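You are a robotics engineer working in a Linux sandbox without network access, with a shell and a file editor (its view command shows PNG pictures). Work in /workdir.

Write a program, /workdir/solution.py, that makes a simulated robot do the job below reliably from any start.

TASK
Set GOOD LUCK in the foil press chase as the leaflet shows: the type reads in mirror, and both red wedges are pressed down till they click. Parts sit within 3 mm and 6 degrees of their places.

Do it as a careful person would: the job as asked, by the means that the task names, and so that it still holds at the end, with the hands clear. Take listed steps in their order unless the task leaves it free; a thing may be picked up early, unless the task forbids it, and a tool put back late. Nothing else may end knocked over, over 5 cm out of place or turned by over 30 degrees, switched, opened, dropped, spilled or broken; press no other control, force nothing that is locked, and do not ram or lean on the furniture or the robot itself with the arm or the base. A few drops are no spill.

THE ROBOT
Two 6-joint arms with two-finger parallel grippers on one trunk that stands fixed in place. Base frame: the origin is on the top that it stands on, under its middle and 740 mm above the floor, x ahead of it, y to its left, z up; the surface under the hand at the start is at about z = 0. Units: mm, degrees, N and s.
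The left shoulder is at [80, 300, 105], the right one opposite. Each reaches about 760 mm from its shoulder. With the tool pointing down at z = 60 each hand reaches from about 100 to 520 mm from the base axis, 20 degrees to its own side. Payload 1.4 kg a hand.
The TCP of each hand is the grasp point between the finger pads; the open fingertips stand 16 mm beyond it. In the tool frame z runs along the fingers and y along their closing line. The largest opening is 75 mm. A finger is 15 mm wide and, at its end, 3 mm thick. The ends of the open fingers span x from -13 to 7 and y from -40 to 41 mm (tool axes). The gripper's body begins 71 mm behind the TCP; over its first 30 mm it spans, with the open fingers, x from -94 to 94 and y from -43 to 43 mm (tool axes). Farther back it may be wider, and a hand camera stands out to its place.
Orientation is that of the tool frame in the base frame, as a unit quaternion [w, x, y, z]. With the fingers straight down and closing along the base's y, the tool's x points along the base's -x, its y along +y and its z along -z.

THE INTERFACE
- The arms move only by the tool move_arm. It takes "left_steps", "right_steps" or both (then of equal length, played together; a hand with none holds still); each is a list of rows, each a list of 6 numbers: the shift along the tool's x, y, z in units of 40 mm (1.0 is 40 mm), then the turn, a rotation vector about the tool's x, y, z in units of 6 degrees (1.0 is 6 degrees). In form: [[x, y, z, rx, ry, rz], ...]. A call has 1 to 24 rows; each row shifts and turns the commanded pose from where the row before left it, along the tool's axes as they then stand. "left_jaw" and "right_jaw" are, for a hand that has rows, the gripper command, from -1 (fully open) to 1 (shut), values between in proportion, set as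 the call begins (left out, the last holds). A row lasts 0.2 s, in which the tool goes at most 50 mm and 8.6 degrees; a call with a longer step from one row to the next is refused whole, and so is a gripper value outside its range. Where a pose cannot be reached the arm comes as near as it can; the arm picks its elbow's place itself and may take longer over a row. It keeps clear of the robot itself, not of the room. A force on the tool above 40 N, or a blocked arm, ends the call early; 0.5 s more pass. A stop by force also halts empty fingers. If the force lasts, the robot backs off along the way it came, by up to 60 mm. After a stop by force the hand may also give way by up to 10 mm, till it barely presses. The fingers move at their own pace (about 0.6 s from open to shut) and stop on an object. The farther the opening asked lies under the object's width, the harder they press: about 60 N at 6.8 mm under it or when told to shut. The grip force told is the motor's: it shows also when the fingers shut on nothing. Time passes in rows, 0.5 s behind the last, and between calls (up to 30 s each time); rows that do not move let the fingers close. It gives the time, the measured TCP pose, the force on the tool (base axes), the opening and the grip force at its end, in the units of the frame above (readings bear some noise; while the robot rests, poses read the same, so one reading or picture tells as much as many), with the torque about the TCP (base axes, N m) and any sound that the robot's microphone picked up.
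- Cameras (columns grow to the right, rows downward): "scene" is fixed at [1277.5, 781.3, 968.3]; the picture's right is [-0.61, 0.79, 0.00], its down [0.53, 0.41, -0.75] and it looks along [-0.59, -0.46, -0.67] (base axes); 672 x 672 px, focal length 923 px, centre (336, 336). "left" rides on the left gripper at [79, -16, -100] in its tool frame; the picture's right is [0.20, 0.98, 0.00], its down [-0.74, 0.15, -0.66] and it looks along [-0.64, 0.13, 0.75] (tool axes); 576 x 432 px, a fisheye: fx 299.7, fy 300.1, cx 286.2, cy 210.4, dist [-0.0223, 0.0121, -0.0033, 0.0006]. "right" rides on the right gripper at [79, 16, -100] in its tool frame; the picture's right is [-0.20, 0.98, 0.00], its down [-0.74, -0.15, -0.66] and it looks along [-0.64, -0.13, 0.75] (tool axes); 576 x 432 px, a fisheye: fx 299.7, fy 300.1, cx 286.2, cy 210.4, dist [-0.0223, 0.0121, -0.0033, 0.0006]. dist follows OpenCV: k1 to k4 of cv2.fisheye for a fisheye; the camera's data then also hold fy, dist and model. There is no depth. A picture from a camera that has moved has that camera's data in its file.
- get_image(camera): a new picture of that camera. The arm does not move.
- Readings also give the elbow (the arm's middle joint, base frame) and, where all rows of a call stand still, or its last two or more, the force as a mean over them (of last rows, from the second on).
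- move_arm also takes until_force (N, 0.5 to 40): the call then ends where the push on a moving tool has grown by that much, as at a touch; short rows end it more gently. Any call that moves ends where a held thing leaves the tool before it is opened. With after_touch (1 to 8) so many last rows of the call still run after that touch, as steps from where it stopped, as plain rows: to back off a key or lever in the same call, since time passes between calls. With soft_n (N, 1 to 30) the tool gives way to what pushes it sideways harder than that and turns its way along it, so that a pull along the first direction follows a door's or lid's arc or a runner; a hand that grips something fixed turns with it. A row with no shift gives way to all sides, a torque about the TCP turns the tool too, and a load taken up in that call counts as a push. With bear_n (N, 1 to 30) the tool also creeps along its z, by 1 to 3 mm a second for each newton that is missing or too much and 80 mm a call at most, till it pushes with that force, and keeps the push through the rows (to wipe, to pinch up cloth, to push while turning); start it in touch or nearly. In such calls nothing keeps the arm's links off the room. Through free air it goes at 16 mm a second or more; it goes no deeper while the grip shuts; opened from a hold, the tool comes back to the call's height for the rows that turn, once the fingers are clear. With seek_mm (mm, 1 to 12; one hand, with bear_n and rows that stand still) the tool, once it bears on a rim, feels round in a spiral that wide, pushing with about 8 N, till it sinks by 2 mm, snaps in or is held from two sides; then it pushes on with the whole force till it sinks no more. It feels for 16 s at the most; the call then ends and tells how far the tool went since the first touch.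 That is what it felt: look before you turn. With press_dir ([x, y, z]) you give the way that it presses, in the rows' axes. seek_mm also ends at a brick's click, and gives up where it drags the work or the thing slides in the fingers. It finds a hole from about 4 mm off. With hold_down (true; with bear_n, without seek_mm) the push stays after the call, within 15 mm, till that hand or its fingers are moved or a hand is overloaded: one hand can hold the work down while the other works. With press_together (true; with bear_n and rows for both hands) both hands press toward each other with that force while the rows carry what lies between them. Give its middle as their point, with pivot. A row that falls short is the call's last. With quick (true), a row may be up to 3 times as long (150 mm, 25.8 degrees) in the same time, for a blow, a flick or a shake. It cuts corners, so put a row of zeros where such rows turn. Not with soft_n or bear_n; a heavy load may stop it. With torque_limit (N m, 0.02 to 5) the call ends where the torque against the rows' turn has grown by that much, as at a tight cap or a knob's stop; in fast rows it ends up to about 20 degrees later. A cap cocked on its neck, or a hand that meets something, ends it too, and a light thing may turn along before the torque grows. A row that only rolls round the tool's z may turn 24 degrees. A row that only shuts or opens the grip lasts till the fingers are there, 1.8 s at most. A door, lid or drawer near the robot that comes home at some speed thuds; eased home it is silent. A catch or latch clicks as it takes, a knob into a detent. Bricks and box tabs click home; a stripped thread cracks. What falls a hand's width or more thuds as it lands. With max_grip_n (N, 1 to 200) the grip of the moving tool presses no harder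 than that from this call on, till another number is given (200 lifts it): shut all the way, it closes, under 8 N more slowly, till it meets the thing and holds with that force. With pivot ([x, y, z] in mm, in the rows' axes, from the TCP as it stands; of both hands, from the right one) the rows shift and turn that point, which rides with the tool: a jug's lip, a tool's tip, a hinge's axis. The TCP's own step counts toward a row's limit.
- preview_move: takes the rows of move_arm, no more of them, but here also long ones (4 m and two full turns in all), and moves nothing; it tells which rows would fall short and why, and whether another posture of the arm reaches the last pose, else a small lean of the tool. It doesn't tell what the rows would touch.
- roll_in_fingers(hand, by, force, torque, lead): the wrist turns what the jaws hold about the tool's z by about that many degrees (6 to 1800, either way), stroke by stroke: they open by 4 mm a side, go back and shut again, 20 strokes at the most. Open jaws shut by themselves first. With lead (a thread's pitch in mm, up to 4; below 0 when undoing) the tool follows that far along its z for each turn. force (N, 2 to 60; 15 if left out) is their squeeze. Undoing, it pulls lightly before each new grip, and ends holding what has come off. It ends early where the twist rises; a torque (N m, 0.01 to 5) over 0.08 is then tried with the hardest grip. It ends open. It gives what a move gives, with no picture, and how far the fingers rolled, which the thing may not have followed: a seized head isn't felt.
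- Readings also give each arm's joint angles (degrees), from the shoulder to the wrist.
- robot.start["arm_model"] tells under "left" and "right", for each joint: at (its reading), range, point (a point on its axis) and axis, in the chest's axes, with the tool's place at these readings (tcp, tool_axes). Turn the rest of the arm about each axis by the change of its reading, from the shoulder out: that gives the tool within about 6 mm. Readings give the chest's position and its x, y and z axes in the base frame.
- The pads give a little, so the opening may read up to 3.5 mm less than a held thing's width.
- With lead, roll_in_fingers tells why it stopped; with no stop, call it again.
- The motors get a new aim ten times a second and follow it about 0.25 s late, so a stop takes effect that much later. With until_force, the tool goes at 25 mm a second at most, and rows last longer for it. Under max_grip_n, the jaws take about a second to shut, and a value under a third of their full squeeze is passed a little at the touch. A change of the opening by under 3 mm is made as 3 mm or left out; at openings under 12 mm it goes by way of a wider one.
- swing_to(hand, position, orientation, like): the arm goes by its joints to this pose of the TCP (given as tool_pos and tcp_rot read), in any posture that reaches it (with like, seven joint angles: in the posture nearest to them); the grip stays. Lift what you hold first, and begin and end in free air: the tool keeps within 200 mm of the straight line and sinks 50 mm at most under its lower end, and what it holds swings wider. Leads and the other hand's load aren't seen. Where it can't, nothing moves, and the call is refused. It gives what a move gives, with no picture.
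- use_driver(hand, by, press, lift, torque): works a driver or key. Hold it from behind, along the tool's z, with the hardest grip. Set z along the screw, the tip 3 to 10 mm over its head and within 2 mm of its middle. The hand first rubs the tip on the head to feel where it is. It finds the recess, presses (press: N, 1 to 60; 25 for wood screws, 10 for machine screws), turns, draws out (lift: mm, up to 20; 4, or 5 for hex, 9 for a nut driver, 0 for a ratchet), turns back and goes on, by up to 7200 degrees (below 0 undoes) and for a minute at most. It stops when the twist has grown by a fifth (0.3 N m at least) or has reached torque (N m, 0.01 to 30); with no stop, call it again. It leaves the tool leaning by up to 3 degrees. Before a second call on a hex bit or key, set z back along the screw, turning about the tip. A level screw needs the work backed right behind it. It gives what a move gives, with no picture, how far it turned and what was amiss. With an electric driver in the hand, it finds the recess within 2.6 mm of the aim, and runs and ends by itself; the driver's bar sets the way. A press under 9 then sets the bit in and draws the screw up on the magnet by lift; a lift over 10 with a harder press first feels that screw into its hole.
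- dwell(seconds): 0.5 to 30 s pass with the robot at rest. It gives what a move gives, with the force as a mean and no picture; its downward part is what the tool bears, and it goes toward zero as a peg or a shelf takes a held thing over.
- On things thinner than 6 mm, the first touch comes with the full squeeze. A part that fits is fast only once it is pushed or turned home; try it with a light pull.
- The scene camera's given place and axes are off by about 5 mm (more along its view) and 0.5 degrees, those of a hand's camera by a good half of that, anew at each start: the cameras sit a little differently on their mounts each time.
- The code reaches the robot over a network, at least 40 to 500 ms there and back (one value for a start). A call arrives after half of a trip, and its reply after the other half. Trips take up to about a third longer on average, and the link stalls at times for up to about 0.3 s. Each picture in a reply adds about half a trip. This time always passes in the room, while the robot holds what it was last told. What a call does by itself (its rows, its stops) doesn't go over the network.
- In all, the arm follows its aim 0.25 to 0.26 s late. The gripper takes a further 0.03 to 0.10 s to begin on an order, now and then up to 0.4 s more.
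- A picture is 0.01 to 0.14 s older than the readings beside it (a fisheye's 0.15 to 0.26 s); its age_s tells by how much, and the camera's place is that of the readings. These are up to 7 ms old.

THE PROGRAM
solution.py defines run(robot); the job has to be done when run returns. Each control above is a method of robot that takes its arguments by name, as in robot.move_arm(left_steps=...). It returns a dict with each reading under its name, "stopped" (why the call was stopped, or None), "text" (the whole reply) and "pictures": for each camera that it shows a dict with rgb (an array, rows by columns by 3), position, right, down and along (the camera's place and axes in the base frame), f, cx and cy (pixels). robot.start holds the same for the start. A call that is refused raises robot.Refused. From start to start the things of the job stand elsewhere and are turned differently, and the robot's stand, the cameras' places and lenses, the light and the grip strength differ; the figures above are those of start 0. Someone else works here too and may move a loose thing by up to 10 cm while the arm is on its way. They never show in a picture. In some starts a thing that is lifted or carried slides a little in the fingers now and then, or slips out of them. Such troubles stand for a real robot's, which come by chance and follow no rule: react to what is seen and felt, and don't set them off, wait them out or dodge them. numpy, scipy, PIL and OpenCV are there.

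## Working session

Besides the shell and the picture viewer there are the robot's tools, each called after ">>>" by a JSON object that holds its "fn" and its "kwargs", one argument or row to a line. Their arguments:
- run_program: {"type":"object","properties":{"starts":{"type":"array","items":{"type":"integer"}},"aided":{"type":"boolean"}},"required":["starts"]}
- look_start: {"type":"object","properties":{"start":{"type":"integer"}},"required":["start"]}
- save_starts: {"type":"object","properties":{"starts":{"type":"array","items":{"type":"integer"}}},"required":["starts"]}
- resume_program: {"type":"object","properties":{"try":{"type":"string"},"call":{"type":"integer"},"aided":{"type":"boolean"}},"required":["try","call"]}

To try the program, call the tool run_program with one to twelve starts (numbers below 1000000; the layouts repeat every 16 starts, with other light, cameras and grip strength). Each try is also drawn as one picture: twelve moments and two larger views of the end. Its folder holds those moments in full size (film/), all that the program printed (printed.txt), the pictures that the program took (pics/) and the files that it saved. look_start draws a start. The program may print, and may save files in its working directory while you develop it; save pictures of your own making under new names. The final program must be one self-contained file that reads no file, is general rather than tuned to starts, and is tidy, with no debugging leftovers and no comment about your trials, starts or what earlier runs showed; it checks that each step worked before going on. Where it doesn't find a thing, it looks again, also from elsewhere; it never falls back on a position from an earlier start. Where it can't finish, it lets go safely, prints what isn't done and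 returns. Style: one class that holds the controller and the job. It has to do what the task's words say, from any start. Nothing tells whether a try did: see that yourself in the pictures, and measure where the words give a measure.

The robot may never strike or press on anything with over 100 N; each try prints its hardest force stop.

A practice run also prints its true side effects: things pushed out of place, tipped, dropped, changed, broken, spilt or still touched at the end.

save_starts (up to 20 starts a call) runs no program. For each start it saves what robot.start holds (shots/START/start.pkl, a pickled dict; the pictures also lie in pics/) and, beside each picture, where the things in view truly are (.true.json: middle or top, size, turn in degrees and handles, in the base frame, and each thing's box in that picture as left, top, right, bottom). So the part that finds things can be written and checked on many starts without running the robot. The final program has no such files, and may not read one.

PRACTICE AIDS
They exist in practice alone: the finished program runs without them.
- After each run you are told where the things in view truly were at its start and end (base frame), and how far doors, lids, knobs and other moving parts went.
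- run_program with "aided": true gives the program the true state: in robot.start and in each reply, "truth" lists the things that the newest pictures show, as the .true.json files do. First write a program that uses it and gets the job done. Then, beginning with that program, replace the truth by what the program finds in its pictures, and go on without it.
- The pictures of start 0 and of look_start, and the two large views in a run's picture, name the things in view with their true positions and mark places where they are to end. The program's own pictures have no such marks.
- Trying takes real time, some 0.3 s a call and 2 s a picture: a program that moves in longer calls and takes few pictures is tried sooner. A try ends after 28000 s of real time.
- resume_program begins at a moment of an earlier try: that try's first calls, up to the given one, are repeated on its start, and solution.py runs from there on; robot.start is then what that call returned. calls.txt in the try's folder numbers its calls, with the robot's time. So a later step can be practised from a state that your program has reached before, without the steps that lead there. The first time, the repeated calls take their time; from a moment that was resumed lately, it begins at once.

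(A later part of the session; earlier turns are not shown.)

```bash
cd /workdir && cat src/e_state.py src/f_motion.py
```

```text
class TypeSetter:
    """Keeps a map of the bench, works the arms and sets the type."""

    def __init__(self, robot):
        self.robot, self.reply = robot, robot.start
        self.mishaps = (RuntimeError, LookupError, ValueError, cv2.error, robot.Refused)
        self.command = {hand: self.reading(hand) for hand in SIDE}
        self.joints = {hand: solve(hand, self.command[hand]) for hand in SIDE}
        self.pictured = dict(self.joints)
        self.mount = dict(MOUNT)
        self.jaw = {hand: self.reply[hand + "_opening"] for hand in SIDE}
        self.held = {hand: None for hand in SIDE}
        self.forbidden, self.dead_ends = {hand: [] for hand in SIDE}, {hand: [] for hand in SIDE}
        self.swings = {hand: [] for hand in SIDE}
        self.chase = self.leaflet = None
        self.parts, self.views, self.last_seen, self.clicks, self.misses = [], {}, {}, 0, 0
        self.outlook, self.stands, self.scanned, self.working = {}, [], np.zeros(len(BENCH), bool), None
        self.random = np.random.default_rng(0)
        # One Kalman filter holds the errors of the arms and of the scene camera, and the things' places.
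        self.state, self.covariance = np.zeros(0), np.zeros((0, 0))
        self.slots = {hand: self.add_states(ERROR_MEANS, ERROR_SIZES) for hand in SIDE}
        self.slots["scene"] = self.add_states(np.zeros(6), [5, 5, 12, 0.5, 0.5, 0.5])
        for hand in SIDE:
            self.learn(lambda errors: true_frames(hand, self.joints[hand], errors)[3, :3, 3], self.slots[hand],
                       self.command[hand][:3, 3], 5 ** 2 * np.eye(3))

    # ------------------------------------------------------------ the map

    def add_states(self, values, sizes):
        slots = len(self.state) + np.arange(len(values))
        self.state = np.r_[self.state, values]
        self.covariance = np.pad(self.covariance, (0, len(values)))
        self.covariance[slots, slots] = np.square(sizes)
        return slots

    def learn(self, predict, slots, measured, noise, limit=np.inf):
        """Takes in a measurement, unless it surprises by more than the limit."""
        state, across = self.state, self.covariance[:, slots]
        for _ in range(3):
            value, jacobian = slopes(predict, state[slots])
            news = measured - value + jacobian @ (state - self.state)[slots]
            weight = np.linalg.inv(jacobian @ across[slots] @ jacobian.T + noise)
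            state = self.state + across @ jacobian.T @ weight @ news
        if news @ weight @ news > limit:
            return False
        self.state = state
        self.covariance = self.covariance - across @ jacobian.T @ weight @ jacobian @ across.T
        return True

    def loosen(self, hand):
        """The joints' play is known the less, the farther they have turned since the last picture."""
        slots = self.slots[hand][PLAY]
        kept = np.exp(-np.abs(self.joints[hand] - self.pictured[hand]) / 6 - 0.03)
        self.state[slots] *= kept
        self.covariance[slots] *= kept[:, None]
        self.covariance[:, slots] *= kept
        self.covariance[slots, slots] += (1 - kept ** 2) * ERROR_SIZES[PLAY] ** 2
        self.pictured[hand] = self.joints[hand]

    def errors(self, hand):
        return self.state[self.slots[hand]]

    def reading(self, hand):
        w, x, y, z = self.reply[hand + "_tcp_rot"]
        pose = shift(*self.reply[hand + "_tool_pos"])
        pose[:3, :3] = Rotation.from_quat([x, y, z, w]).as_matrix()
        return pose

    def tool(self, hand):
        """Where the tool truly is."""
        return true_frames(hand, self.joints[hand], self.errors(hand))[3]

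    def new_thing(self, name, shape, pose):
        """A thing for the map. `where` is the bench, the chase or a hand; in the last two, `local` is its pose there.

        `seen` is the view that last showed it, `sure` tells whether one did from close by, and `seat` is its
        place once it is set."""
        thing = Record(name=name, shape=shape, slots=self.add_states(np.zeros(3), np.zeros(3)), seen=None, seat=None,
                       clicked=False)
        self.lay(thing, pose)
        return thing

    def lay(self, thing, pose, doubt=100.0):
        """Notes that a thing lies on the bench at about this pose."""
        thing.where, thing.sure = "bench", False
        thing.face, self.state[thing.slots] = place_of(thing.shape, pose)
        self.covariance[thing.slots] = self.covariance[:, thing.slots] = 0
        self.covariance[thing.slots, thing.slots] = doubt ** 2

    def knows(self, part):
        return any(part is other for other in self.parts)

    def forget(self, part):
        self.last_seen[part.name] = self.middle_of(part)
        self.parts = [other for other in self.parts if other is not part]
        self.held = {hand: None if held is part else held for hand, held in self.held.items()}

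    def pose_of(self, thing):
        if thing.where == "bench":
            return lying(thing.shape, thing.face, self.state[thing.slots])
        return (self.pose_of(self.chase) if thing.where == "chase" else self.tool(thing.where)) @ thing.local

    def rest_of(self, thing):
        """A thing's pose; one that is set can only have slid along its row."""
        pose, seat = self.pose_of(thing), thing.seat
        if seat is None:
            return pose
        return self.pose_of(self.chase) @ shift(self.offset(thing, seat)[0]) @ seat @ self.facing(thing, pose)

    def middle_of(self, thing):
        return carry(self.pose_of(thing), thing.shape.middle)

    # ------------------------------------------------------------ looking

    def camera_pose(self, view, errors):
        if view.camera == "scene":
            return view.read @ twist(errors)
        return true_frames(view.camera, view.joints, errors)[3] @ self.mount[view.camera]

    def take_view(self, camera):
        """A new picture, with what the other arm hides taken out."""
        view = self.views[camera] = make_view(self.robot.get_image(camera=camera)["pictures"][camera])
        view.camera, view.read = camera, view.pose
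        if camera in SIDE:
            view.joints = self.joints[camera] = solve(camera, view.read @ invert(MOUNT[camera]))
            view.fingers = fingers_shape(self.reply[camera + "_opening"])
            self.loosen(camera)
        self.aim(view)
        for hand in SIDE:
            if hand != camera:
                frames = true_frames(hand, self.joints[hand], self.errors(hand))
                cover_balls(view, arm_balls(frames, hand_balls(hand, self.jaw[hand])))
        return view

    def aim(self, view):
        """Gives a view the camera's pose as it is now known, and what stands in its way."""
        view.pose = self.camera_pose(view, self.state[self.slots[view.camera]])
        view.blockers = [(np.eye(4), POLE[:1] + TURRETS)]
        if view.camera in SIDE:
            view.blockers.append((view.pose @ invert(self.mount[view.camera]), view.fingers.solids))

    def neighbours(self, thing, point):
        """The poses and solids of the other things near a point."""
        things = [part for part in self.parts if part.name != "block"] + [self.chase, self.leaflet]
        return [(self.pose_of(other), other.shape.solids) for other in things if other and other is not thing
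                and (other.shape.kind == "leaflet" or np.linalg.norm((self.middle_of(other) - point)[:2]) < 200)]

    def hidden_by_leaflet(self, camera, points, margin):
        if not self.leaflet:
            return np.zeros(len(points), bool)
        back = invert(self.pose_of(self.leaflet))
        return is_hidden(carry(back, camera[:3, 3]), carry(back, points), LEAFLET.solids, margin)

    def find_fingers(self, view):
        """Finds how the camera sits on the gripper, from the outline of the fingers."""
        hand = view.camera
        tool = view.pose @ invert(MOUNT[hand])
        poses = [shift(*depth * view.pose[:3, 2]) @ tool for depth in range(-9, 10, 3)]
        fit = best_fit(view, view.fingers, poses, 9, (3, 3, 4, 0.25, 0.25, 0.25), (), tool)
        if fit and fit.quality > 0.7:
            self.mount[hand] = invert(fit.pose) @ view.pose
            self.aim(view)
            self.outlook[hand] = cv2.erode(view.clear & 1 - silhouette(view, fit.pose, view.fingers.solids),
                                           np.ones((31, 31)), borderValue=0)

    def note(self, view, thing, fit, limit=np.inf):
        """Learns from where a view shows a thing on the bench."""
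        seen_from, middle = view.pose, carry(fit.pose, thing.shape.middle)
        sight = np.r_[middle - view.pose[:3, 3], 0, 0, 0]
        range_error, sizes = FIT_ERRORS.get(thing.shape.kind, FIT_ERRORS["small"])
        noise = fit.covariance + np.diag(np.square(sizes)) + range_error ** 2 * np.outer(sight, sight)

        def miss(values):
            pose = seen_from @ invert(self.camera_pose(view, values[:-3])) @ lying(thing.shape, thing.face, values[-3:])
            return untwist(about(-middle, pose @ invert(fit.pose)))

        taken = self.learn(miss, np.r_[self.slots[view.camera], thing.slots], np.zeros(6), noise, limit)
        self.aim(view)
        return taken

    def doubt(self, view, thing):
        """How far a thing may show from where it is expected: three shifts and three turns."""
        slots = np.r_[self.slots[view.camera], thing.slots]
        middle, back = self.middle_of(thing), invert(self.pose_of(thing))

        def miss(values):
            pose = view.pose @ invert(self.camera_pose(view, values[:-3])) @ lying(thing.shape, thing.face, values[-3:])
            return untwist(about(-middle, pose @ back))

        jacobian = slopes(miss, self.state[slots])[1]
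        return np.sqrt(np.diag(jacobian @ self.covariance[np.ix_(slots, slots)] @ jacobian.T))

    def track(self, view, thing, sought=False):
        """Looks for a thing where it was. A part that is plainly gone is struck off the map."""
        pose, shape, middle = self.pose_of(thing), thing.shape, self.middle_of(thing)
        others = self.neighbours(thing, middle)
        edges = visible_edges(view, shape, pose, others)
        is_part = shape.kind not in ("chase", "leaflet")
        in_passing = is_part and not sought
        far = np.linalg.norm(middle - view.pose[:3, 3]) > 450
        if edges.share < (0.6 if in_passing or far else 0.25) or (in_passing and not in_range(view, middle)):
            return
        doubt = self.doubt(view, thing)
        turns = np.arange(-1, 1.01, 0.25) * 2.5 * doubt[5] if doubt[5] > 1 else [0]
        poses = [about(middle, turn(Z, angle)) @ pose for angle in turns]
        fit = thing.name != "block" and best_fit(view, shape, poses, 3 * doubt[:3].max() + 3,
                                                 2 * doubt + [2, 2, 2, 0.5, 0.5, 3], others, pose)
        plain = (edges.share > 0.9 and in_range(view, middle) and (sought or is_close(view, middle) or not thing.sure)
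                 and not is_shaded(view, pose, shape, 90 if shape.kind == "spacer" else 25))
        close = plain and is_close(view, middle)
        if fit and close and not thing.sure and shape.kind in ("wedge", "spacer"):
            _, rival = recognise(view, shape.kind, middle, others) or (None, None)
            if likelier(fit, rival) is rival and gap(fit.pose, rival.pose)[1] > 15:
                fit = rival
                self.lay(thing, fit.pose)
        if fit and (shape.kind != "type" or thing.face or not plain or reads_as(view, thing.name, fit.pose)):
            if not self.note(view, thing, fit, 30 if is_part else 80) and is_part:
                self.lay(thing, fit.pose)
                self.note(view, thing, fit)
            thing.seen, thing.sure = view, thing.sure or close
        elif is_part and plain:
            self.forget(thing)

    def covers(self, view):
        """What a view is known to show, but for the chase."""
        things = [part for part in self.parts if part.where != "bench" or part.seen is view] + [self.leaflet]
        return [(np.eye(4), PLATES)] + [(self.pose_of(thing), thing.shape.solids) for thing in things if thing]

    def add_part(self, view, name, fit, instead=()):
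        """Puts a part on the map, in the stead of others and of the unknown blocks at its place."""
        part, chase = self.new_thing(name, SHAPES[name], fit.pose), self.pose_of(self.chase)
        self.parts = [old for old in self.parts if all(old is not other for other in instead) and not (
            old.name == "block" and np.linalg.norm(self.middle_of(old) - self.middle_of(part)) < 25)] + [part]
        part.seen, part.sure = view, fit.share > 0.9 and is_close(view, self.middle_of(part))
        foot = self.middle_of(part) * [1, 1, 0]
        if is_level(part.shape, fit.pose) and distance(foot[None], [(chase, CHASE.solids)]) > 0.1:
            self.note(view, part, fit)
        else:
            part.where, part.local = "chase", invert(chase) @ fit.pose
        return part

    def discover(self, view):
        """Adds the parts on the bench that a view shows and the map lacks; what it can't tell is an unknown block."""
        for kind, point in find_spots(view, self.covers(view) + [(self.pose_of(self.chase), CHASE.solids)]):
            around = [part for part in self.parts if part.where not in SIDE
                      and np.linalg.norm(self.middle_of(part) - point) < (75 if kind == "bar" else 20)]
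            near = [part for part in around
                    if part.where == "bench" and part.shape.kind == kind and part.name != "block"]
            if (any(part.seen is view or part.sure and not is_close(view, point) for part in near)
                    or kind in ("spacer", "bar") and self.hidden_by_leaflet(view.pose, point[None], 10)):
                continue
            others = self.neighbours(near[0] if near else None, point)
            found = recognise(view, kind, point, others)
            if found and found[1].share > 0.8:
                self.add_part(view, *found, near)
            elif kind in ("type", "wedge") and not around:
                self.parts.append(self.new_thing("block", SHAPES["block"], shift(*point[:2])))
                self.lay(self.parts[-1], shift(*point[:2]), 5)

    def find_fallen(self, view, name):
        """Adds a missing part that a view shows toppled, or on the chase."""
        chase, covers = (self.pose_of(self.chase), CHASE.solids), self.covers(view)
        label = [(chase[0], LABEL)] if name == "spacer" else []
        spots = find_spots(view, covers + [chase]) + find_spots(view, covers + label, chase)
        fits = [fit_fallen(view, name, point, self.neighbours(None, point)) for kind, point in spots
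                if kind == SHAPES[name].kind and is_close(view, point)]
        fits = [fit for fit in fits if fit]
        if fits:
            self.add_part(view, name, max(fits, key=lambda fit: fit.worth))

    def find_held(self, view, thorough):
        """Measures how a held part sits between the fingers."""
        part, tool = self.held[view.camera], view.pose @ invert(self.mount[view.camera])
        others, last = self.neighbours(part, tool[:3, 3]), tool @ part.local

        def is_between_pads(fit):
            local = invert(tool) @ fit.pose
            return (abs(carry(local, part.shape.middle)[1]) < 2.5
                    and distance(PAD_POINTS, [(local, part.shape.solids)]) < 0)

        poses = [tool @ about(PAD * Z, turn(Y, angle)) @ part.local for angle in range(-12, 13, 4)]
        fit = not thorough and best_fit(view, part.shape, [last], 3, (1.5, 0.5, 1, 0.5, 1, 0.5), others, last,
                                        axes=tool)
        fit = fit or best_fit(view, part.shape, poses, 4, (3, 0.5, 1.5, 0.5, 4, 0.5), others, tool @ part.grip,
                              axes=tool, least=0.4)
        if thorough and (part.name == "bar" or not fit and part.name != "spacer"):
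            alongs = range(-24, 25, 8) if part.name == "bar" else (0,)
            poses = [tool @ shift(z=slide) @ about(PAD * Z, turn(Y, angle)) @ part.local @ shift(along)
                     for angle, slide, along in product(range(-42, 43, 6), (0, 6), alongs)]
            rival = best_fit(view, part.shape, poses, 10 if len(alongs) == 1 else 5, (6, 0.5, 6, 0.5, 12, 0.5), (),
                             tries=6, axes=tool, test=is_between_pads)
            if likelier(fit, rival) is not fit:
                fit, part.grip = rival, invert(tool) @ rival.pose
        if fit:
            part.local, part.seen = invert(tool) @ fit.pose, view

    def find_seated(self, view, part, sought):
        """Measures how a part lies in the chase."""
        chase, pose, rest = self.pose_of(self.chase), self.pose_of(part), self.rest_of(part)
        others = self.neighbours(part, pose[:3, 3])
        poses, slack, spread = [pose], 6, (3, 3, 3, 4, 4, 4)
        if part.seat is not None:
            poses += [shift(*along * chase[:3, 0]) @ rest for along in (0, -3, 3, -6, 6, -9)]
            slack, spread = 3, (6, 2, 2.5, 5, 5, 5) if sought else (6, 1, 0.5, 1, 1, 2)
        if visible_edges(view, part.shape, rest, others).share < 0.25 or not in_range(view, pose[:3, 3]):
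            return
        fit = best_fit(view, part.shape, poses, slack, spread, others, rest, axes=chase,
                       least=0.3 if part.name == "bar" else 0.45)
        if fit:
            part.local, part.seen = invert(chase) @ fit.pose, view

    def look(self, hand, thorough=True, sought=None):
        """Takes a picture with a hand's camera and brings the map up to date."""
        view = self.take_view(hand)
        if self.held[hand]:
            self.find_held(view, thorough)
        self.track(view, self.chase)
        if sought:
            (self.track if sought.where == "bench" else self.find_seated)(view, sought, True)
        if thorough:
            if self.leaflet:
                self.track(view, self.leaflet)
            for part in sorted(self.parts, key=lambda part: np.linalg.norm(self.middle_of(part) - view.pose[:3, 3])):
                if part.where == "bench" and part is not sought:
                    self.track(view, part)
                elif part.where == "chase" and part is not sought and self.chase.seen is view:
                    self.find_seated(view, part, part.seen is None)
            self.discover(view)
            self.scanned |= self.shown(hand, self.tool(hand)) > 0.3
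        return view

    # ------------------------------------------------------------ moving

    def take_reply(self, reply):
        self.reply = reply
        self.joints = {hand: solve(hand, self.reading(hand)) for hand in SIDE}
        self.clicks += "snap" in reply.get("heard", "")

    def send(self, hand, poses, step=40.0, rest=1, **options):
        """Leads the commanded pose through these poses, given as they read. Tells why it stopped, if it did."""
        path = [self.command[hand]]
        for pose in poses:
            start, whole = path[-1], untwist(invert(path[-1]) @ pose)
            count = int(max(np.linalg.norm(whole[:3]) / step, np.linalg.norm(whole[3:]) / min(8, step / 2))) + 1
            path += [start @ twist(whole * (i + 1) / count) for i in range(count)]
        path += [path[-1]] * rest
        for first in range(0, len(path) - 1, 24):
            piece = path[first:first + 25]
            self.take_reply(self.robot.move_arm(**{hand + "_steps": rows_between(piece)}, **options))
            self.command[hand] = self.reading(hand) if self.reply["stopped"] else piece[-1]
            part = self.held[hand]
            if part and not self.grips(hand, part.width):
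                self.forget(part)
                raise RuntimeError(f"the {part.name} slipped out of the fingers")
            if self.reply["stopped"]:
                break
        return self.reply["stopped"]

    def grips(self, hand, width):
        return -4.5 < self.reply[hand + "_opening"] - width < 3

    def arrived(self, hand):
        """Whether a hand in free air has followed its command. The command is known only as a sum of
        rows, so it is drawn towards the reading each time."""
        length, angle = gap(self.command[hand], self.reading(hand))
        followed = length < 10 and angle < 3
        lag = untwist(invert(self.command[hand]) @ self.reading(hand))
        self.command[hand] = self.command[hand] @ twist(lag * (0.5 if followed else 1))
        return followed and not self.reply["stopped"]

    def set_jaw(self, hand, opening):
        self.send(hand, [], rest=1, **{hand + "_jaw": float(1 - 2 * opening / WIDEST)})
        self.jaw[hand] = self.reply[hand + "_opening"]

    def read_as(self, hand, pose, force):
        """The command that brings the tool truly to this pose, and has it push there with this force."""
        joints = joints_to_read(hand, pose, self.errors(hand))
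        if leeway(joints) < -1:
            raise RuntimeError("out of reach")
        return arm_frames(hand, pushing(hand, joints, force))[3]

    def room(self, hand, without=None, parked=False, berth=BERTHS[-1]):
        """What an arm has to keep clear of, each with its margin; the leaflet's is the berth."""
        other = OTHER[hand]
        joints = joints_to_read(other, aimed(other, *PARKED), self.errors(other)) if parked else self.joints[other]
        balls = arm_balls(true_frames(other, joints, self.errors(other)), hand_balls(other, WIDEST)[:25])
        sideways = [self.middle_of(part)[1] for part in self.parts if part.name != "block"] + [0]
        walls = [(0, 0, 1, -1.5), (1, 0, 0, 110), (0, -1, 0, max(480, max(sideways) + 170)),
                 (0, 1, 0, max(480, 170 - min(sideways)))]
        planes = [np.tile(wall, (10, 1)) for wall in walls]
        groups = [(np.eye(4), POLE + TURRETS, 12), (np.eye(4), PLATES, 0)]
        for thing in self.parts + [self.chase, self.leaflet]:
            if thing and thing is not without and thing.where not in SIDE:
                margin = {"chase": 0.8, "leaflet": berth}.get(thing.shape.kind, 2.5 if thing.where == "bench" else 0.6)
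                groups.append((self.rest_of(thing), thing.shape.solids, margin))
        for pose, solids, margin in groups:
            planes += [np.resize(body.planes, (10, 4)) @ invert(pose) - [0, 0, 0, margin] for body in solids]
        return Record(planes=np.array(planes), balls=balls + [0, 0, 0, 24 if parked else 14])

    def clearance_at(self, hand, joints, tool_balls, room):
        """How far an arm keeps from the room, from its own upper arm and from forbidden postures."""
        frames = true_frames(hand, joints, self.errors(hand))
        x, y, z, radius = carry_balls(invert(frames[0]) @ frames[3], tool_balls).T
        own = np.linalg.norm([x, y, z - z.clip(0, UPPER_ARM)], axis=0) - 0.5 * radius - 45
        postures = [4 * (np.linalg.norm((joints - posture) * [1, 1, 1, 0.7, 0.5, 0.3]) - 4)
                    for posture in self.forbidden[hand]]
        return min(clearance(arm_balls(frames, tool_balls)[1:], room), own.min(), *postures)

    def forbid(self, hand, pose):
        """Notes a posture that an arm did not get to."""
        self.forbidden[hand].append(joints_to_read(hand, pose, self.errors(hand)))

    def is_cut_off(self, hand, joints):
        """Whether an arm has never swung this far, and has twice found no way to about here."""
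        swing, had = joints[..., 0], self.swings[hand] + [self.joints[hand][0]]
        return (((swing < min(had) - 5) | (swing > max(had) + 5))
                & (sum(np.abs(swing - end) < 35 for end in self.dead_ends[hand]) > 1))

    def allows(self, hand, path):
        """Asks the robot whether it would follow these joint angles near its own body; forbids what it would not."""
        poses = [self.command[hand]] + [arm_frames(hand, joints)[3] for joints in path]
        if not any(is_cramped(hand, joints) for joints in path):
            return True
        kept = np.unique(np.linspace(0, len(path), 25).round().astype(int))
        text = self.robot.preview_move(**{hand + "_steps": rows_between([poses[i] for i in kept])})["text"]
        short = re.search(r"fall short: row (\d+)", text)
        if short:
            self.forbidden[hand].append(path[kept[int(short[1])] - 1])
        return not short

    def link(self, hand, nodes, balls, room):
        """The shortest free way from the first posture to the second, by way of any of the others, or None."""
        spare = [self.clearance_at(hand, joints, balls, room) for joints in nodes]
        kept = [i for i in range(len(nodes)) if i < 2 or spare[i] > 8 and leeway(nodes[i]) > 3]
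        lengths = np.linalg.norm((nodes[kept, None] - nodes[kept]) * [1.5, 1.5, 1.2, 1, 1, 0.6], axis=-1) + 3
        legs = {}
        for _ in range(400):
            total, before = dijkstra(lengths, indices=1, return_predecessors=True)
            if not np.isfinite(total[0]):
                break
            chain = [0]
            while chain[-1] != 1:
                chain.append(before[chain[-1]])
            for a, b in zip(chain, chain[1:]):
                if (a, b) not in legs:
                    legs[a, b] = sweep(hand, nodes[kept[a]], nodes[kept[b]])
                    wanted = np.minimum(7, spare[kept[a]] - 1 + 10 * np.arange(len(legs[a, b])))
                    if any(self.clearance_at(hand, joints, balls, room) < least
                           for joints, least in zip(legs[a, b][:-1], wanted)):
                        lengths[a, b] = lengths[b, a] = 0
                        break
            else:
                return [joints for leg in zip(chain, chain[1:]) for joints in legs[leg]]
        return None

    def find_path(self, hand, goal):
        """A free way from here to a pose, as joint angles. Where there is none, it raises a LookupError."""
        balls = hand_balls(hand, max(self.jaw[hand], 25))
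        if self.held[hand]:
            corners = self.held[hand].shape.solids[0].corners
            points = np.unique([a + share * (b - a) for a, b, share in product(corners, corners[:2], (0, 0.3, 0.7))],
                               axis=0)
            balls = np.r_[balls, carry_balls(self.held[hand].local, np.c_[points, np.zeros(len(points))])]
        here = self.tool(hand)
        stops = [here, goal] + [above(pose, height) for pose in (here, goal) for height in (20, 50)]
        stops += [shift(*turn(Z, angle)[:3, 0] * 60) @ here for angle in range(0, 360, 45) if here[2, 3] > 80]
        swings = [self.joints[hand][0], solve(hand, goal)[0]]
        stops += [aimed(hand, self.random.uniform(min(swings) - 20, max(swings) + 20), *self.random.uniform(
            (170, 80, -110, -20), (400, 170, 110, 20))) for _ in range(70)]
        nodes = joints_to_read(hand, np.array(stops), self.errors(hand))
        nodes[0] = self.joints[hand]
        if leeway(nodes[1]) < 0:
            raise LookupError("out of reach")
        if any(np.abs(nodes[1] - posture).max() < 2 for posture in self.forbidden[hand]):
            raise LookupError("the robot's body is in the way")
        for berth in BERTHS:
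            room = self.room(hand, berth=berth)
            spare = [self.clearance_at(hand, joints, balls, room) for joints in nodes[:2]]
            path = (spare[0] > 4 or berth == BERTHS[-1]) and self.link(hand, nodes, balls, room)
            if path:
                return path
        if spare[1] < 15:
            self.forbid(hand, goal)
        if min(spare) > 5 and not self.held[hand]:
            self.dead_ends[hand].append(nodes[1][0])
        raise LookupError("no free way")

    def travel(self, hand, goal, opening=None):
        """Takes a hand through free air to a pose; the other one is parked first, if it can be."""
        with suppress(LookupError):
            self.park(OTHER[hand])
        self.working = hand
        self.drive(hand, goal, opening)

    def park(self, hand):
        if gap(self.tool(hand), aimed(hand, *PARKED))[0] > 40:
            self.drive(hand, aimed(hand, *PARKED))

    def drive(self, hand, goal, opening=None):
        """Takes a hand along a free way to a pose, and checks that it got there."""
        self.swings[hand].append(self.joints[hand][0])
        paths = (self.find_path(hand, goal) for _ in range(6))
        path = next((path for path in paths if self.allows(hand, path)), None)
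        if not path:
            raise LookupError("the robot's body is in the way")
        stopped = self.send(hand, [arm_frames(hand, joints)[3] for joints in path], 48, rest=2)
        if not self.arrived(hand):
            raise RuntimeError(stopped or "the arm fell short")
        if opening is not None and abs(opening - self.jaw[hand]) > 2:
            self.set_jaw(hand, opening)
```

```bash
cd /workdir && cat src/g_plan.py src/h_job.py
```

```text
    # ------------------------------------------------------------ searching

    def shown(self, hand, tool):
        """How well the hand's camera would show each point of the bench from this pose, from 0 to 1."""
        view = Record(**{**vars(self.views[hand]), "pose": tool @ self.mount[hand]})
        eye = view.pose[:3, 3]
        clear = sample(self.outlook[hand], pixels_of(view, np.eye(4), BENCH)[None], cv2.INTER_NEAREST)[0] > 0
        clear &= in_range(view, BENCH) & ~is_hidden(eye, BENCH, POLE[:1] + TURRETS, 5)
        clear &= ~self.hidden_by_leaflet(view.pose, BENCH, 5)
        return clear * ((420 - np.linalg.norm(BENCH - eye, axis=1)) / 160).clip(0, 1)

    def survey(self, is_done, centre, spread=220.0, pictures=30, missing=None, side=NONE):
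        """Looks over the bench, from the centre outwards and by choice from one side, until is_done() holds."""
        tools = ((hand, aimed(hand, *stand)) for hand in self.outlook for stand in STANDS)
        self.stands = self.stands or [(hand, tool, self.shown(hand, tool)) for hand, tool in tools
                                      if leeway(solve(hand, tool)) > 9]
        stands, wanted = list(self.stands), np.exp(-np.linalg.norm(BENCH - centre, axis=1) / spread)
        while stands and pictures and not is_done():
            doubtful = sum(np.linalg.norm(BENCH - self.middle_of(part), axis=1) < 30
                           for part in self.parts if part.where == "bench" and not part.sure)
            worth = [shown @ (wanted * (1 + 10 * doubtful))
                     * np.exp(5 * unit((tool @ MOUNT[hand])[:3, 3] - centre) @ side)
                     / (1 + np.abs(solve(hand, tool) - self.joints[hand]).max() / 200 + 0.5 * (hand != self.working))
                     for hand, tool, shown in stands]
            for index in np.argsort(worth)[::-1]:
                (hand, tool, shown), stands[index] = stands[index], None
                if self.is_free(hand, tool, WIDEST, self.room(hand, parked=True), 15, (0,)):
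                    break
            else:
                break
            stands, pictures = [stand for stand in stands if stand], pictures - 1
            try:
                self.travel(hand, tool, WIDEST)
            except self.mishaps:
                continue
            view = self.look(hand)
            if missing and not is_done():
                self.find_fallen(view, missing)
            wanted *= 1 - 0.9 * shown
        return is_done()

    # ------------------------------------------------------------ planning

    def free_spots(self, part):
        """Places on the bench where a part may be put down to be taken afresh."""
        known = np.array([self.middle_of(thing) for thing in self.parts + [self.chase] if thing.name != "block"])
        room = self.room("left", without=part, parked=True)
        room.planes = room.planes[1:]
        radius = np.linalg.norm(part.shape.size[:2]) / 2 + (10 if part.name == "bar" else 24)
        spots = [spot for spot in BENCH[self.scanned] if np.linalg.norm(known - spot, axis=1).min() < 160
                 and abs(spot[1]) < 390 and clearance(np.r_[spot[:2], 2, radius][None], room) > 0]
        chosen = [self.middle_of(part)] * (part.where == "bench")
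        for spot in sorted(spots, key=lambda spot: np.linalg.norm(spot - known[-1])):
            if len(chosen) < 22 and all(np.linalg.norm(other - spot) > 55 for other in chosen):
                chosen.append(spot)
        return chosen

    def is_free(self, hand, tool, opening, room, spare=0.0, heights=(0, 12, LIFT)):
        """Whether an arm keeps clear of everything at this pose and on the way down to it."""
        balls, errors = hand_balls(hand, opening), self.errors(hand)
        return all(self.clearance_at(hand, joints_to_read(hand, above(tool, height), errors), balls, room) > spare
                   for height in heights)

    def would_reach(self, hand, tool):
        """Whether the robot would let a hand come down to this pose."""
        hover, goal = joints_to_read(hand, np.array([above(tool, LIFT), above(tool, -2)]), self.errors(hand))
        if not is_cramped(hand, goal):
            return True
        with suppress(LookupError):
            self.park(OTHER[hand])
        wide = solve(hand, aimed(hand, min(goal[0], 45), 330, 120))
        path = np.r_[np.linspace(self.joints[hand], wide, 4)[1:], np.linspace(wide, hover, 5)[1:], [goal]]
        if self.allows(hand, path):
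            return True
        self.forbid(hand, tool)
        return False

    def hold_costs(self, poses, grasps, usable, least, skew=0):
        """The cost of each hand and grasp at each of a part's poses; infinite where the joints can't."""
        tools = skewed(poses[:, None] @ grasps.poses[usable], skew)
        lean = np.degrees(np.arccos(-tools[..., 2, 2].clip(-1, 1)))
        costs = np.full((len(poses), 2, len(usable)), np.inf)
        for side, hand in enumerate(SIDE):
            low, high = (joints_to_read(hand, at, self.errors(hand)) for at in (tools, above(tools, LIFT)))
            room = np.minimum(leeway(low), leeway(high))
            strain = (14 - room).clip(0) / 4 + (low[..., 2] - 130).clip(0) / 5
            cost = 6 + grasps.costs[usable] + (lean / 25) ** 2 + strain
            able = (room >= least) & ~self.is_cut_off(hand, low) & (hand in self.outlook)
            costs[:, side, usable] = np.where(able, cost, np.inf)
        return costs.reshape(len(poses), -1)

    def plan(self, part, seat, skew=0):
        """The next move that brings a part towards its seat, by way of the bench if need be.

        The part's poses and the holds on it form a graph, in which the cheapest chain is sought."""
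        grasps, hands = list_grasps(part.name), list(SIDE)
        rooms = {hand: self.room(hand, part, parked=True) for hand in hands}
        seats = [self.pose_of(self.chase) @ seat @ turn(Z, yaw) for yaw in ((0, 180) if part.name in TWO_WAY else (0,))]
        poses = np.array([self.pose_of(part)] + seats)
        ends = len(poses)

        def hold(column):
            return hands[column // len(grasps.poses)], column % len(grasps.poses)

        @cache
        def fits(row, column, spare=0):
            hand, index = hold(column)
            tool = skewed(poses[row] @ grasps.poses[index], 0 if row else skew)
            opening = grasps.widths[index] + (RELEASE if 0 < row < ends else GAPE + abs(skew) / 2)
            return self.is_free(hand, tool, opening, rooms[hand], spare)

        costs = np.concatenate([self.hold_costs(poses[:1], grasps, grasps.on_face[part.face], 1.5, skew)]
                               + [self.hold_costs(pose[None], grasps, usable, 4)
                                  for pose, usable in zip(seats, grasps.seating)])
        for row, column in np.argwhere(np.isfinite(costs)):
            if not fits(row, column):
                costs[row, column] = np.inf
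            elif row and not fits(row, column, 2):
                costs[row, column] += 1.2
        if not np.isfinite(costs[0]).any():
            return None
        costs[0] += self.random.uniform(0, 4 * max(0, self.misses - 1), costs.shape[1])
        if not np.isfinite(costs[0] + costs[1:].min(0)).any():
            faces = sorted({0, part.face} | ({1, 2} if part.face == 5 else set()))
            traits = np.c_[grasps.poses[:, :3, :3].reshape(-1, 9).round(3) + 0.0, grasps.on_face[faces].T,
                           np.isfinite(costs).reshape(2 * ends, -1).T]
            distinct = np.isin(np.arange(len(traits)), np.unique(traits, axis=0, return_index=True)[1])
            for face, spot in product(faces, self.free_spots(part)):
                rests = np.array([lying(part.shape, face, np.r_[spot[:2], yaw]) for yaw in range(0, 360, 15)])
                detour = np.linalg.norm(spot - self.middle_of(self.chase)) / 400
                costs = np.r_[costs, self.hold_costs(rests, grasps, grasps.on_face[face] & distinct, 7) + detour]
                poses = np.r_[poses, rests]
        links = cheapest_chain(costs, range(1, ends), fits)
        if not links:
            return None
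        hand, index = hold(links[0][1])
        return Record(hand=hand, grasp=grasps.poses[index], width=grasps.widths[index], skew=skew,
                      goal=poses[links[1][0]], seats=links[1][0] < ends, count=len(links) // 2)


    # ------------------------------------------------------------ the job

    def find_fixtures(self):
        """Finds the chase and the leaflet's stand; the arms draw back if they hide one of them."""
        for hand in SIDE:
            self.find_fingers(self.take_view(hand))
        for swing, roll in ((-12, 40), (-30, 75), (15, 0), (None, None)):
            for camera in ["scene", *self.outlook]:
                missing = [shape for shape in (CHASE, LEAFLET) if not getattr(self, shape.kind)]
                view = missing and self.take_view(camera)
                for shape in missing:
                    fit = find_fixture(view, shape)
                    if fit:
                        setattr(self, shape.kind, self.new_thing(shape.kind, shape, fit.pose))
                        self.note(view, getattr(self, shape.kind), fit)
            if self.chase and self.leaflet and len(self.outlook) == 2 or swing is None:
                break
            for hand, side in SIDE.items():
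                with suppress(LookupError):
                    self.drive(hand, aimed(hand, swing, *PARKED[1:], roll=-side * roll))
                if hand not in self.outlook:
                    self.find_fingers(self.take_view(hand))
        if not (self.chase and self.outlook):
            raise RuntimeError("the chase was not found")

    def loose(self, name):
        return [part for part in self.parts if part.name == name and part.seat is None]

    def has_all(self, names=NAMES):
        return all(sum(part.name == name for part in self.parts) >= NAMES.count(name) for name in names)

    def find(self, name):
        """Makes sure that a loose part of this name is on the map. One that was lost is first sought where it was."""
        if name in self.last_seen:
            self.survey(lambda: self.has_all([name]), self.last_seen.pop(name), 70, 8, name)
        if not self.survey(lambda: self.loose(name), self.middle_of(self.chase), 300, 30, name):
            raise RuntimeError("it was not found")
        for part in self.loose(name):
            if name in TYPE and part.face:
                self.inspect(part)

    def inspect(self, part):
        """Looks at a block from all round, till its letter has been read from close by or in three pictures.

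        A toppled one that shows no letter is turned over as it lies."""
        def is_read():
            if self.knows(part) and part.seen and (part.face or part.where == "chase"):
                fit = read_side(part.seen, part.name, self.pose_of(part), part.where == "bench",
                                self.neighbours(part, self.middle_of(part)))
                if fit:
                    self.add_part(part.seen, part.name, fit, [part]).sure = True
            return not self.knows(part) or part.sure and not part.face

        facing, sightings = place_of(part.shape, self.pose_of(part))[1][2], 0
        for angle in (0, 180, 90, 270):
            before = part.seen
            self.survey(is_read, self.middle_of(part), 25, 1, side=turn(Z, facing + angle)[:3, 0])
            sightings += part.seen is not before
        part.sure |= sightings > 2
        if not part.face and not is_read():
            self.forget(part)

    def recover(self):
        """Gets the working hand clear and empty."""
        hand = self.working
        if hand and self.tool(hand)[2, 3] < 50:
            self.rise(hand)
        if hand and self.held[hand]:
            self.put_aside(self.held[hand])

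    def advance(self, name, seat):
        """Makes one move that brings a part of this name towards its seat."""
        known = self.loose(name)
        self.find(name)
        for part in self.loose(name):
            if all(part is not other for other in known) and self.is_seated(part, seat):
                part.seat = seat
                return
        if not self.loose(name):
            return
        part, move = self.choose(name, seat)
        if not move and part.where == "chase":
            self.forget(part)
            raise RuntimeError("it lies in the chase where no hand can take it")
        if not move:
            self.drag(part)
        elif self.grip(part, move):
            self.misses = 0
            self.rise(move.hand)
            if move.seats:
                self.insert(part, seat, move.goal)
            else:
                self.set_down(part, move.goal)
        else:
            self.misses += 1

    def part_in(self, seat):
        return next((part for part in self.parts if np.array_equal(part.seat, seat)), None)

    def is_set(self, seat):
        part = self.part_in(seat)
        return bool(part) and (part.name != "wedge" or part.clicked)

    def set_part(self, name, seat):
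        """Fills a seat, move by move, and starts afresh after a trouble. A wedge has to click, too."""
        clicks, presses, troubles = self.clicks, 0, []
        for _ in range(36):
            part = self.part_in(seat)
            if part and self.clicks > clicks:
                part.clicked = True
            if self.is_set(seat):
                return
            try:
                if troubles:
                    self.recover()
                if part:
                    presses += 1
                    self.lock(part, (presses - 1) % 3)
                    if presses % 3 == 0 and self.clicks == clicks:
                        part.seat = None
                        raise RuntimeError("it did not click")
                else:
                    self.advance(name, seat)
            except self.mishaps as trouble:
                print(f"Trouble with the {name}: {trouble}.")
                self.misses += 1
                troubles.append(str(trouble))
                if troubles.count(troubles[-1]) > 5:
                    break
        raise RuntimeError(f"the {name}: " + (", ".join(dict.fromkeys(troubles)) or "it did not get into its seat"))

    def check(self):
        """Looks at the letters and wedges that are set, and tells whether all are still in their seats."""
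        parts = [part for part in self.parts if part.seat is not None and part.shape.kind in ("type", "wedge")]
        for part in parts:
            part.seen = None
        return self.verify(parts, 8)

    def let_go(self):
        """Leaves both hands empty and clear of the work."""
        for act in (self.recover, lambda: self.park("left"), lambda: self.park("right")):
            try:
                act()
            except self.mishaps as trouble:
                print("While drawing back:", trouble)

    def set_type(self):
        """Sets the bar, the spacers and the letters, and sets anew what has been disturbed meanwhile."""
        for _ in range(3):
            for name, seat in SEATS[:-2]:
                self.set_part(name, seat)
            if self.check():
                return
        raise RuntimeError("the type does not stay in its seats")

    def do_job(self):
        try:
            self.find_fixtures()
            self.survey(self.has_all, self.middle_of(self.chase))
            self.set_type()
            for name, seat in SEATS[-2:]:
                self.set_part(name, seat)
            self.check()
        except self.mishaps as trouble:
            print("Stopped:", trouble)
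        finally:
            self.let_go()
        undone = [name for name, seat in SEATS if not self.is_set(seat)]
        print("Not done: " + ", ".join(undone) if undone else "GOOD LUCK is set, and both wedges have clicked.")


def run(robot):
    TypeSetter(robot).do_job()
```

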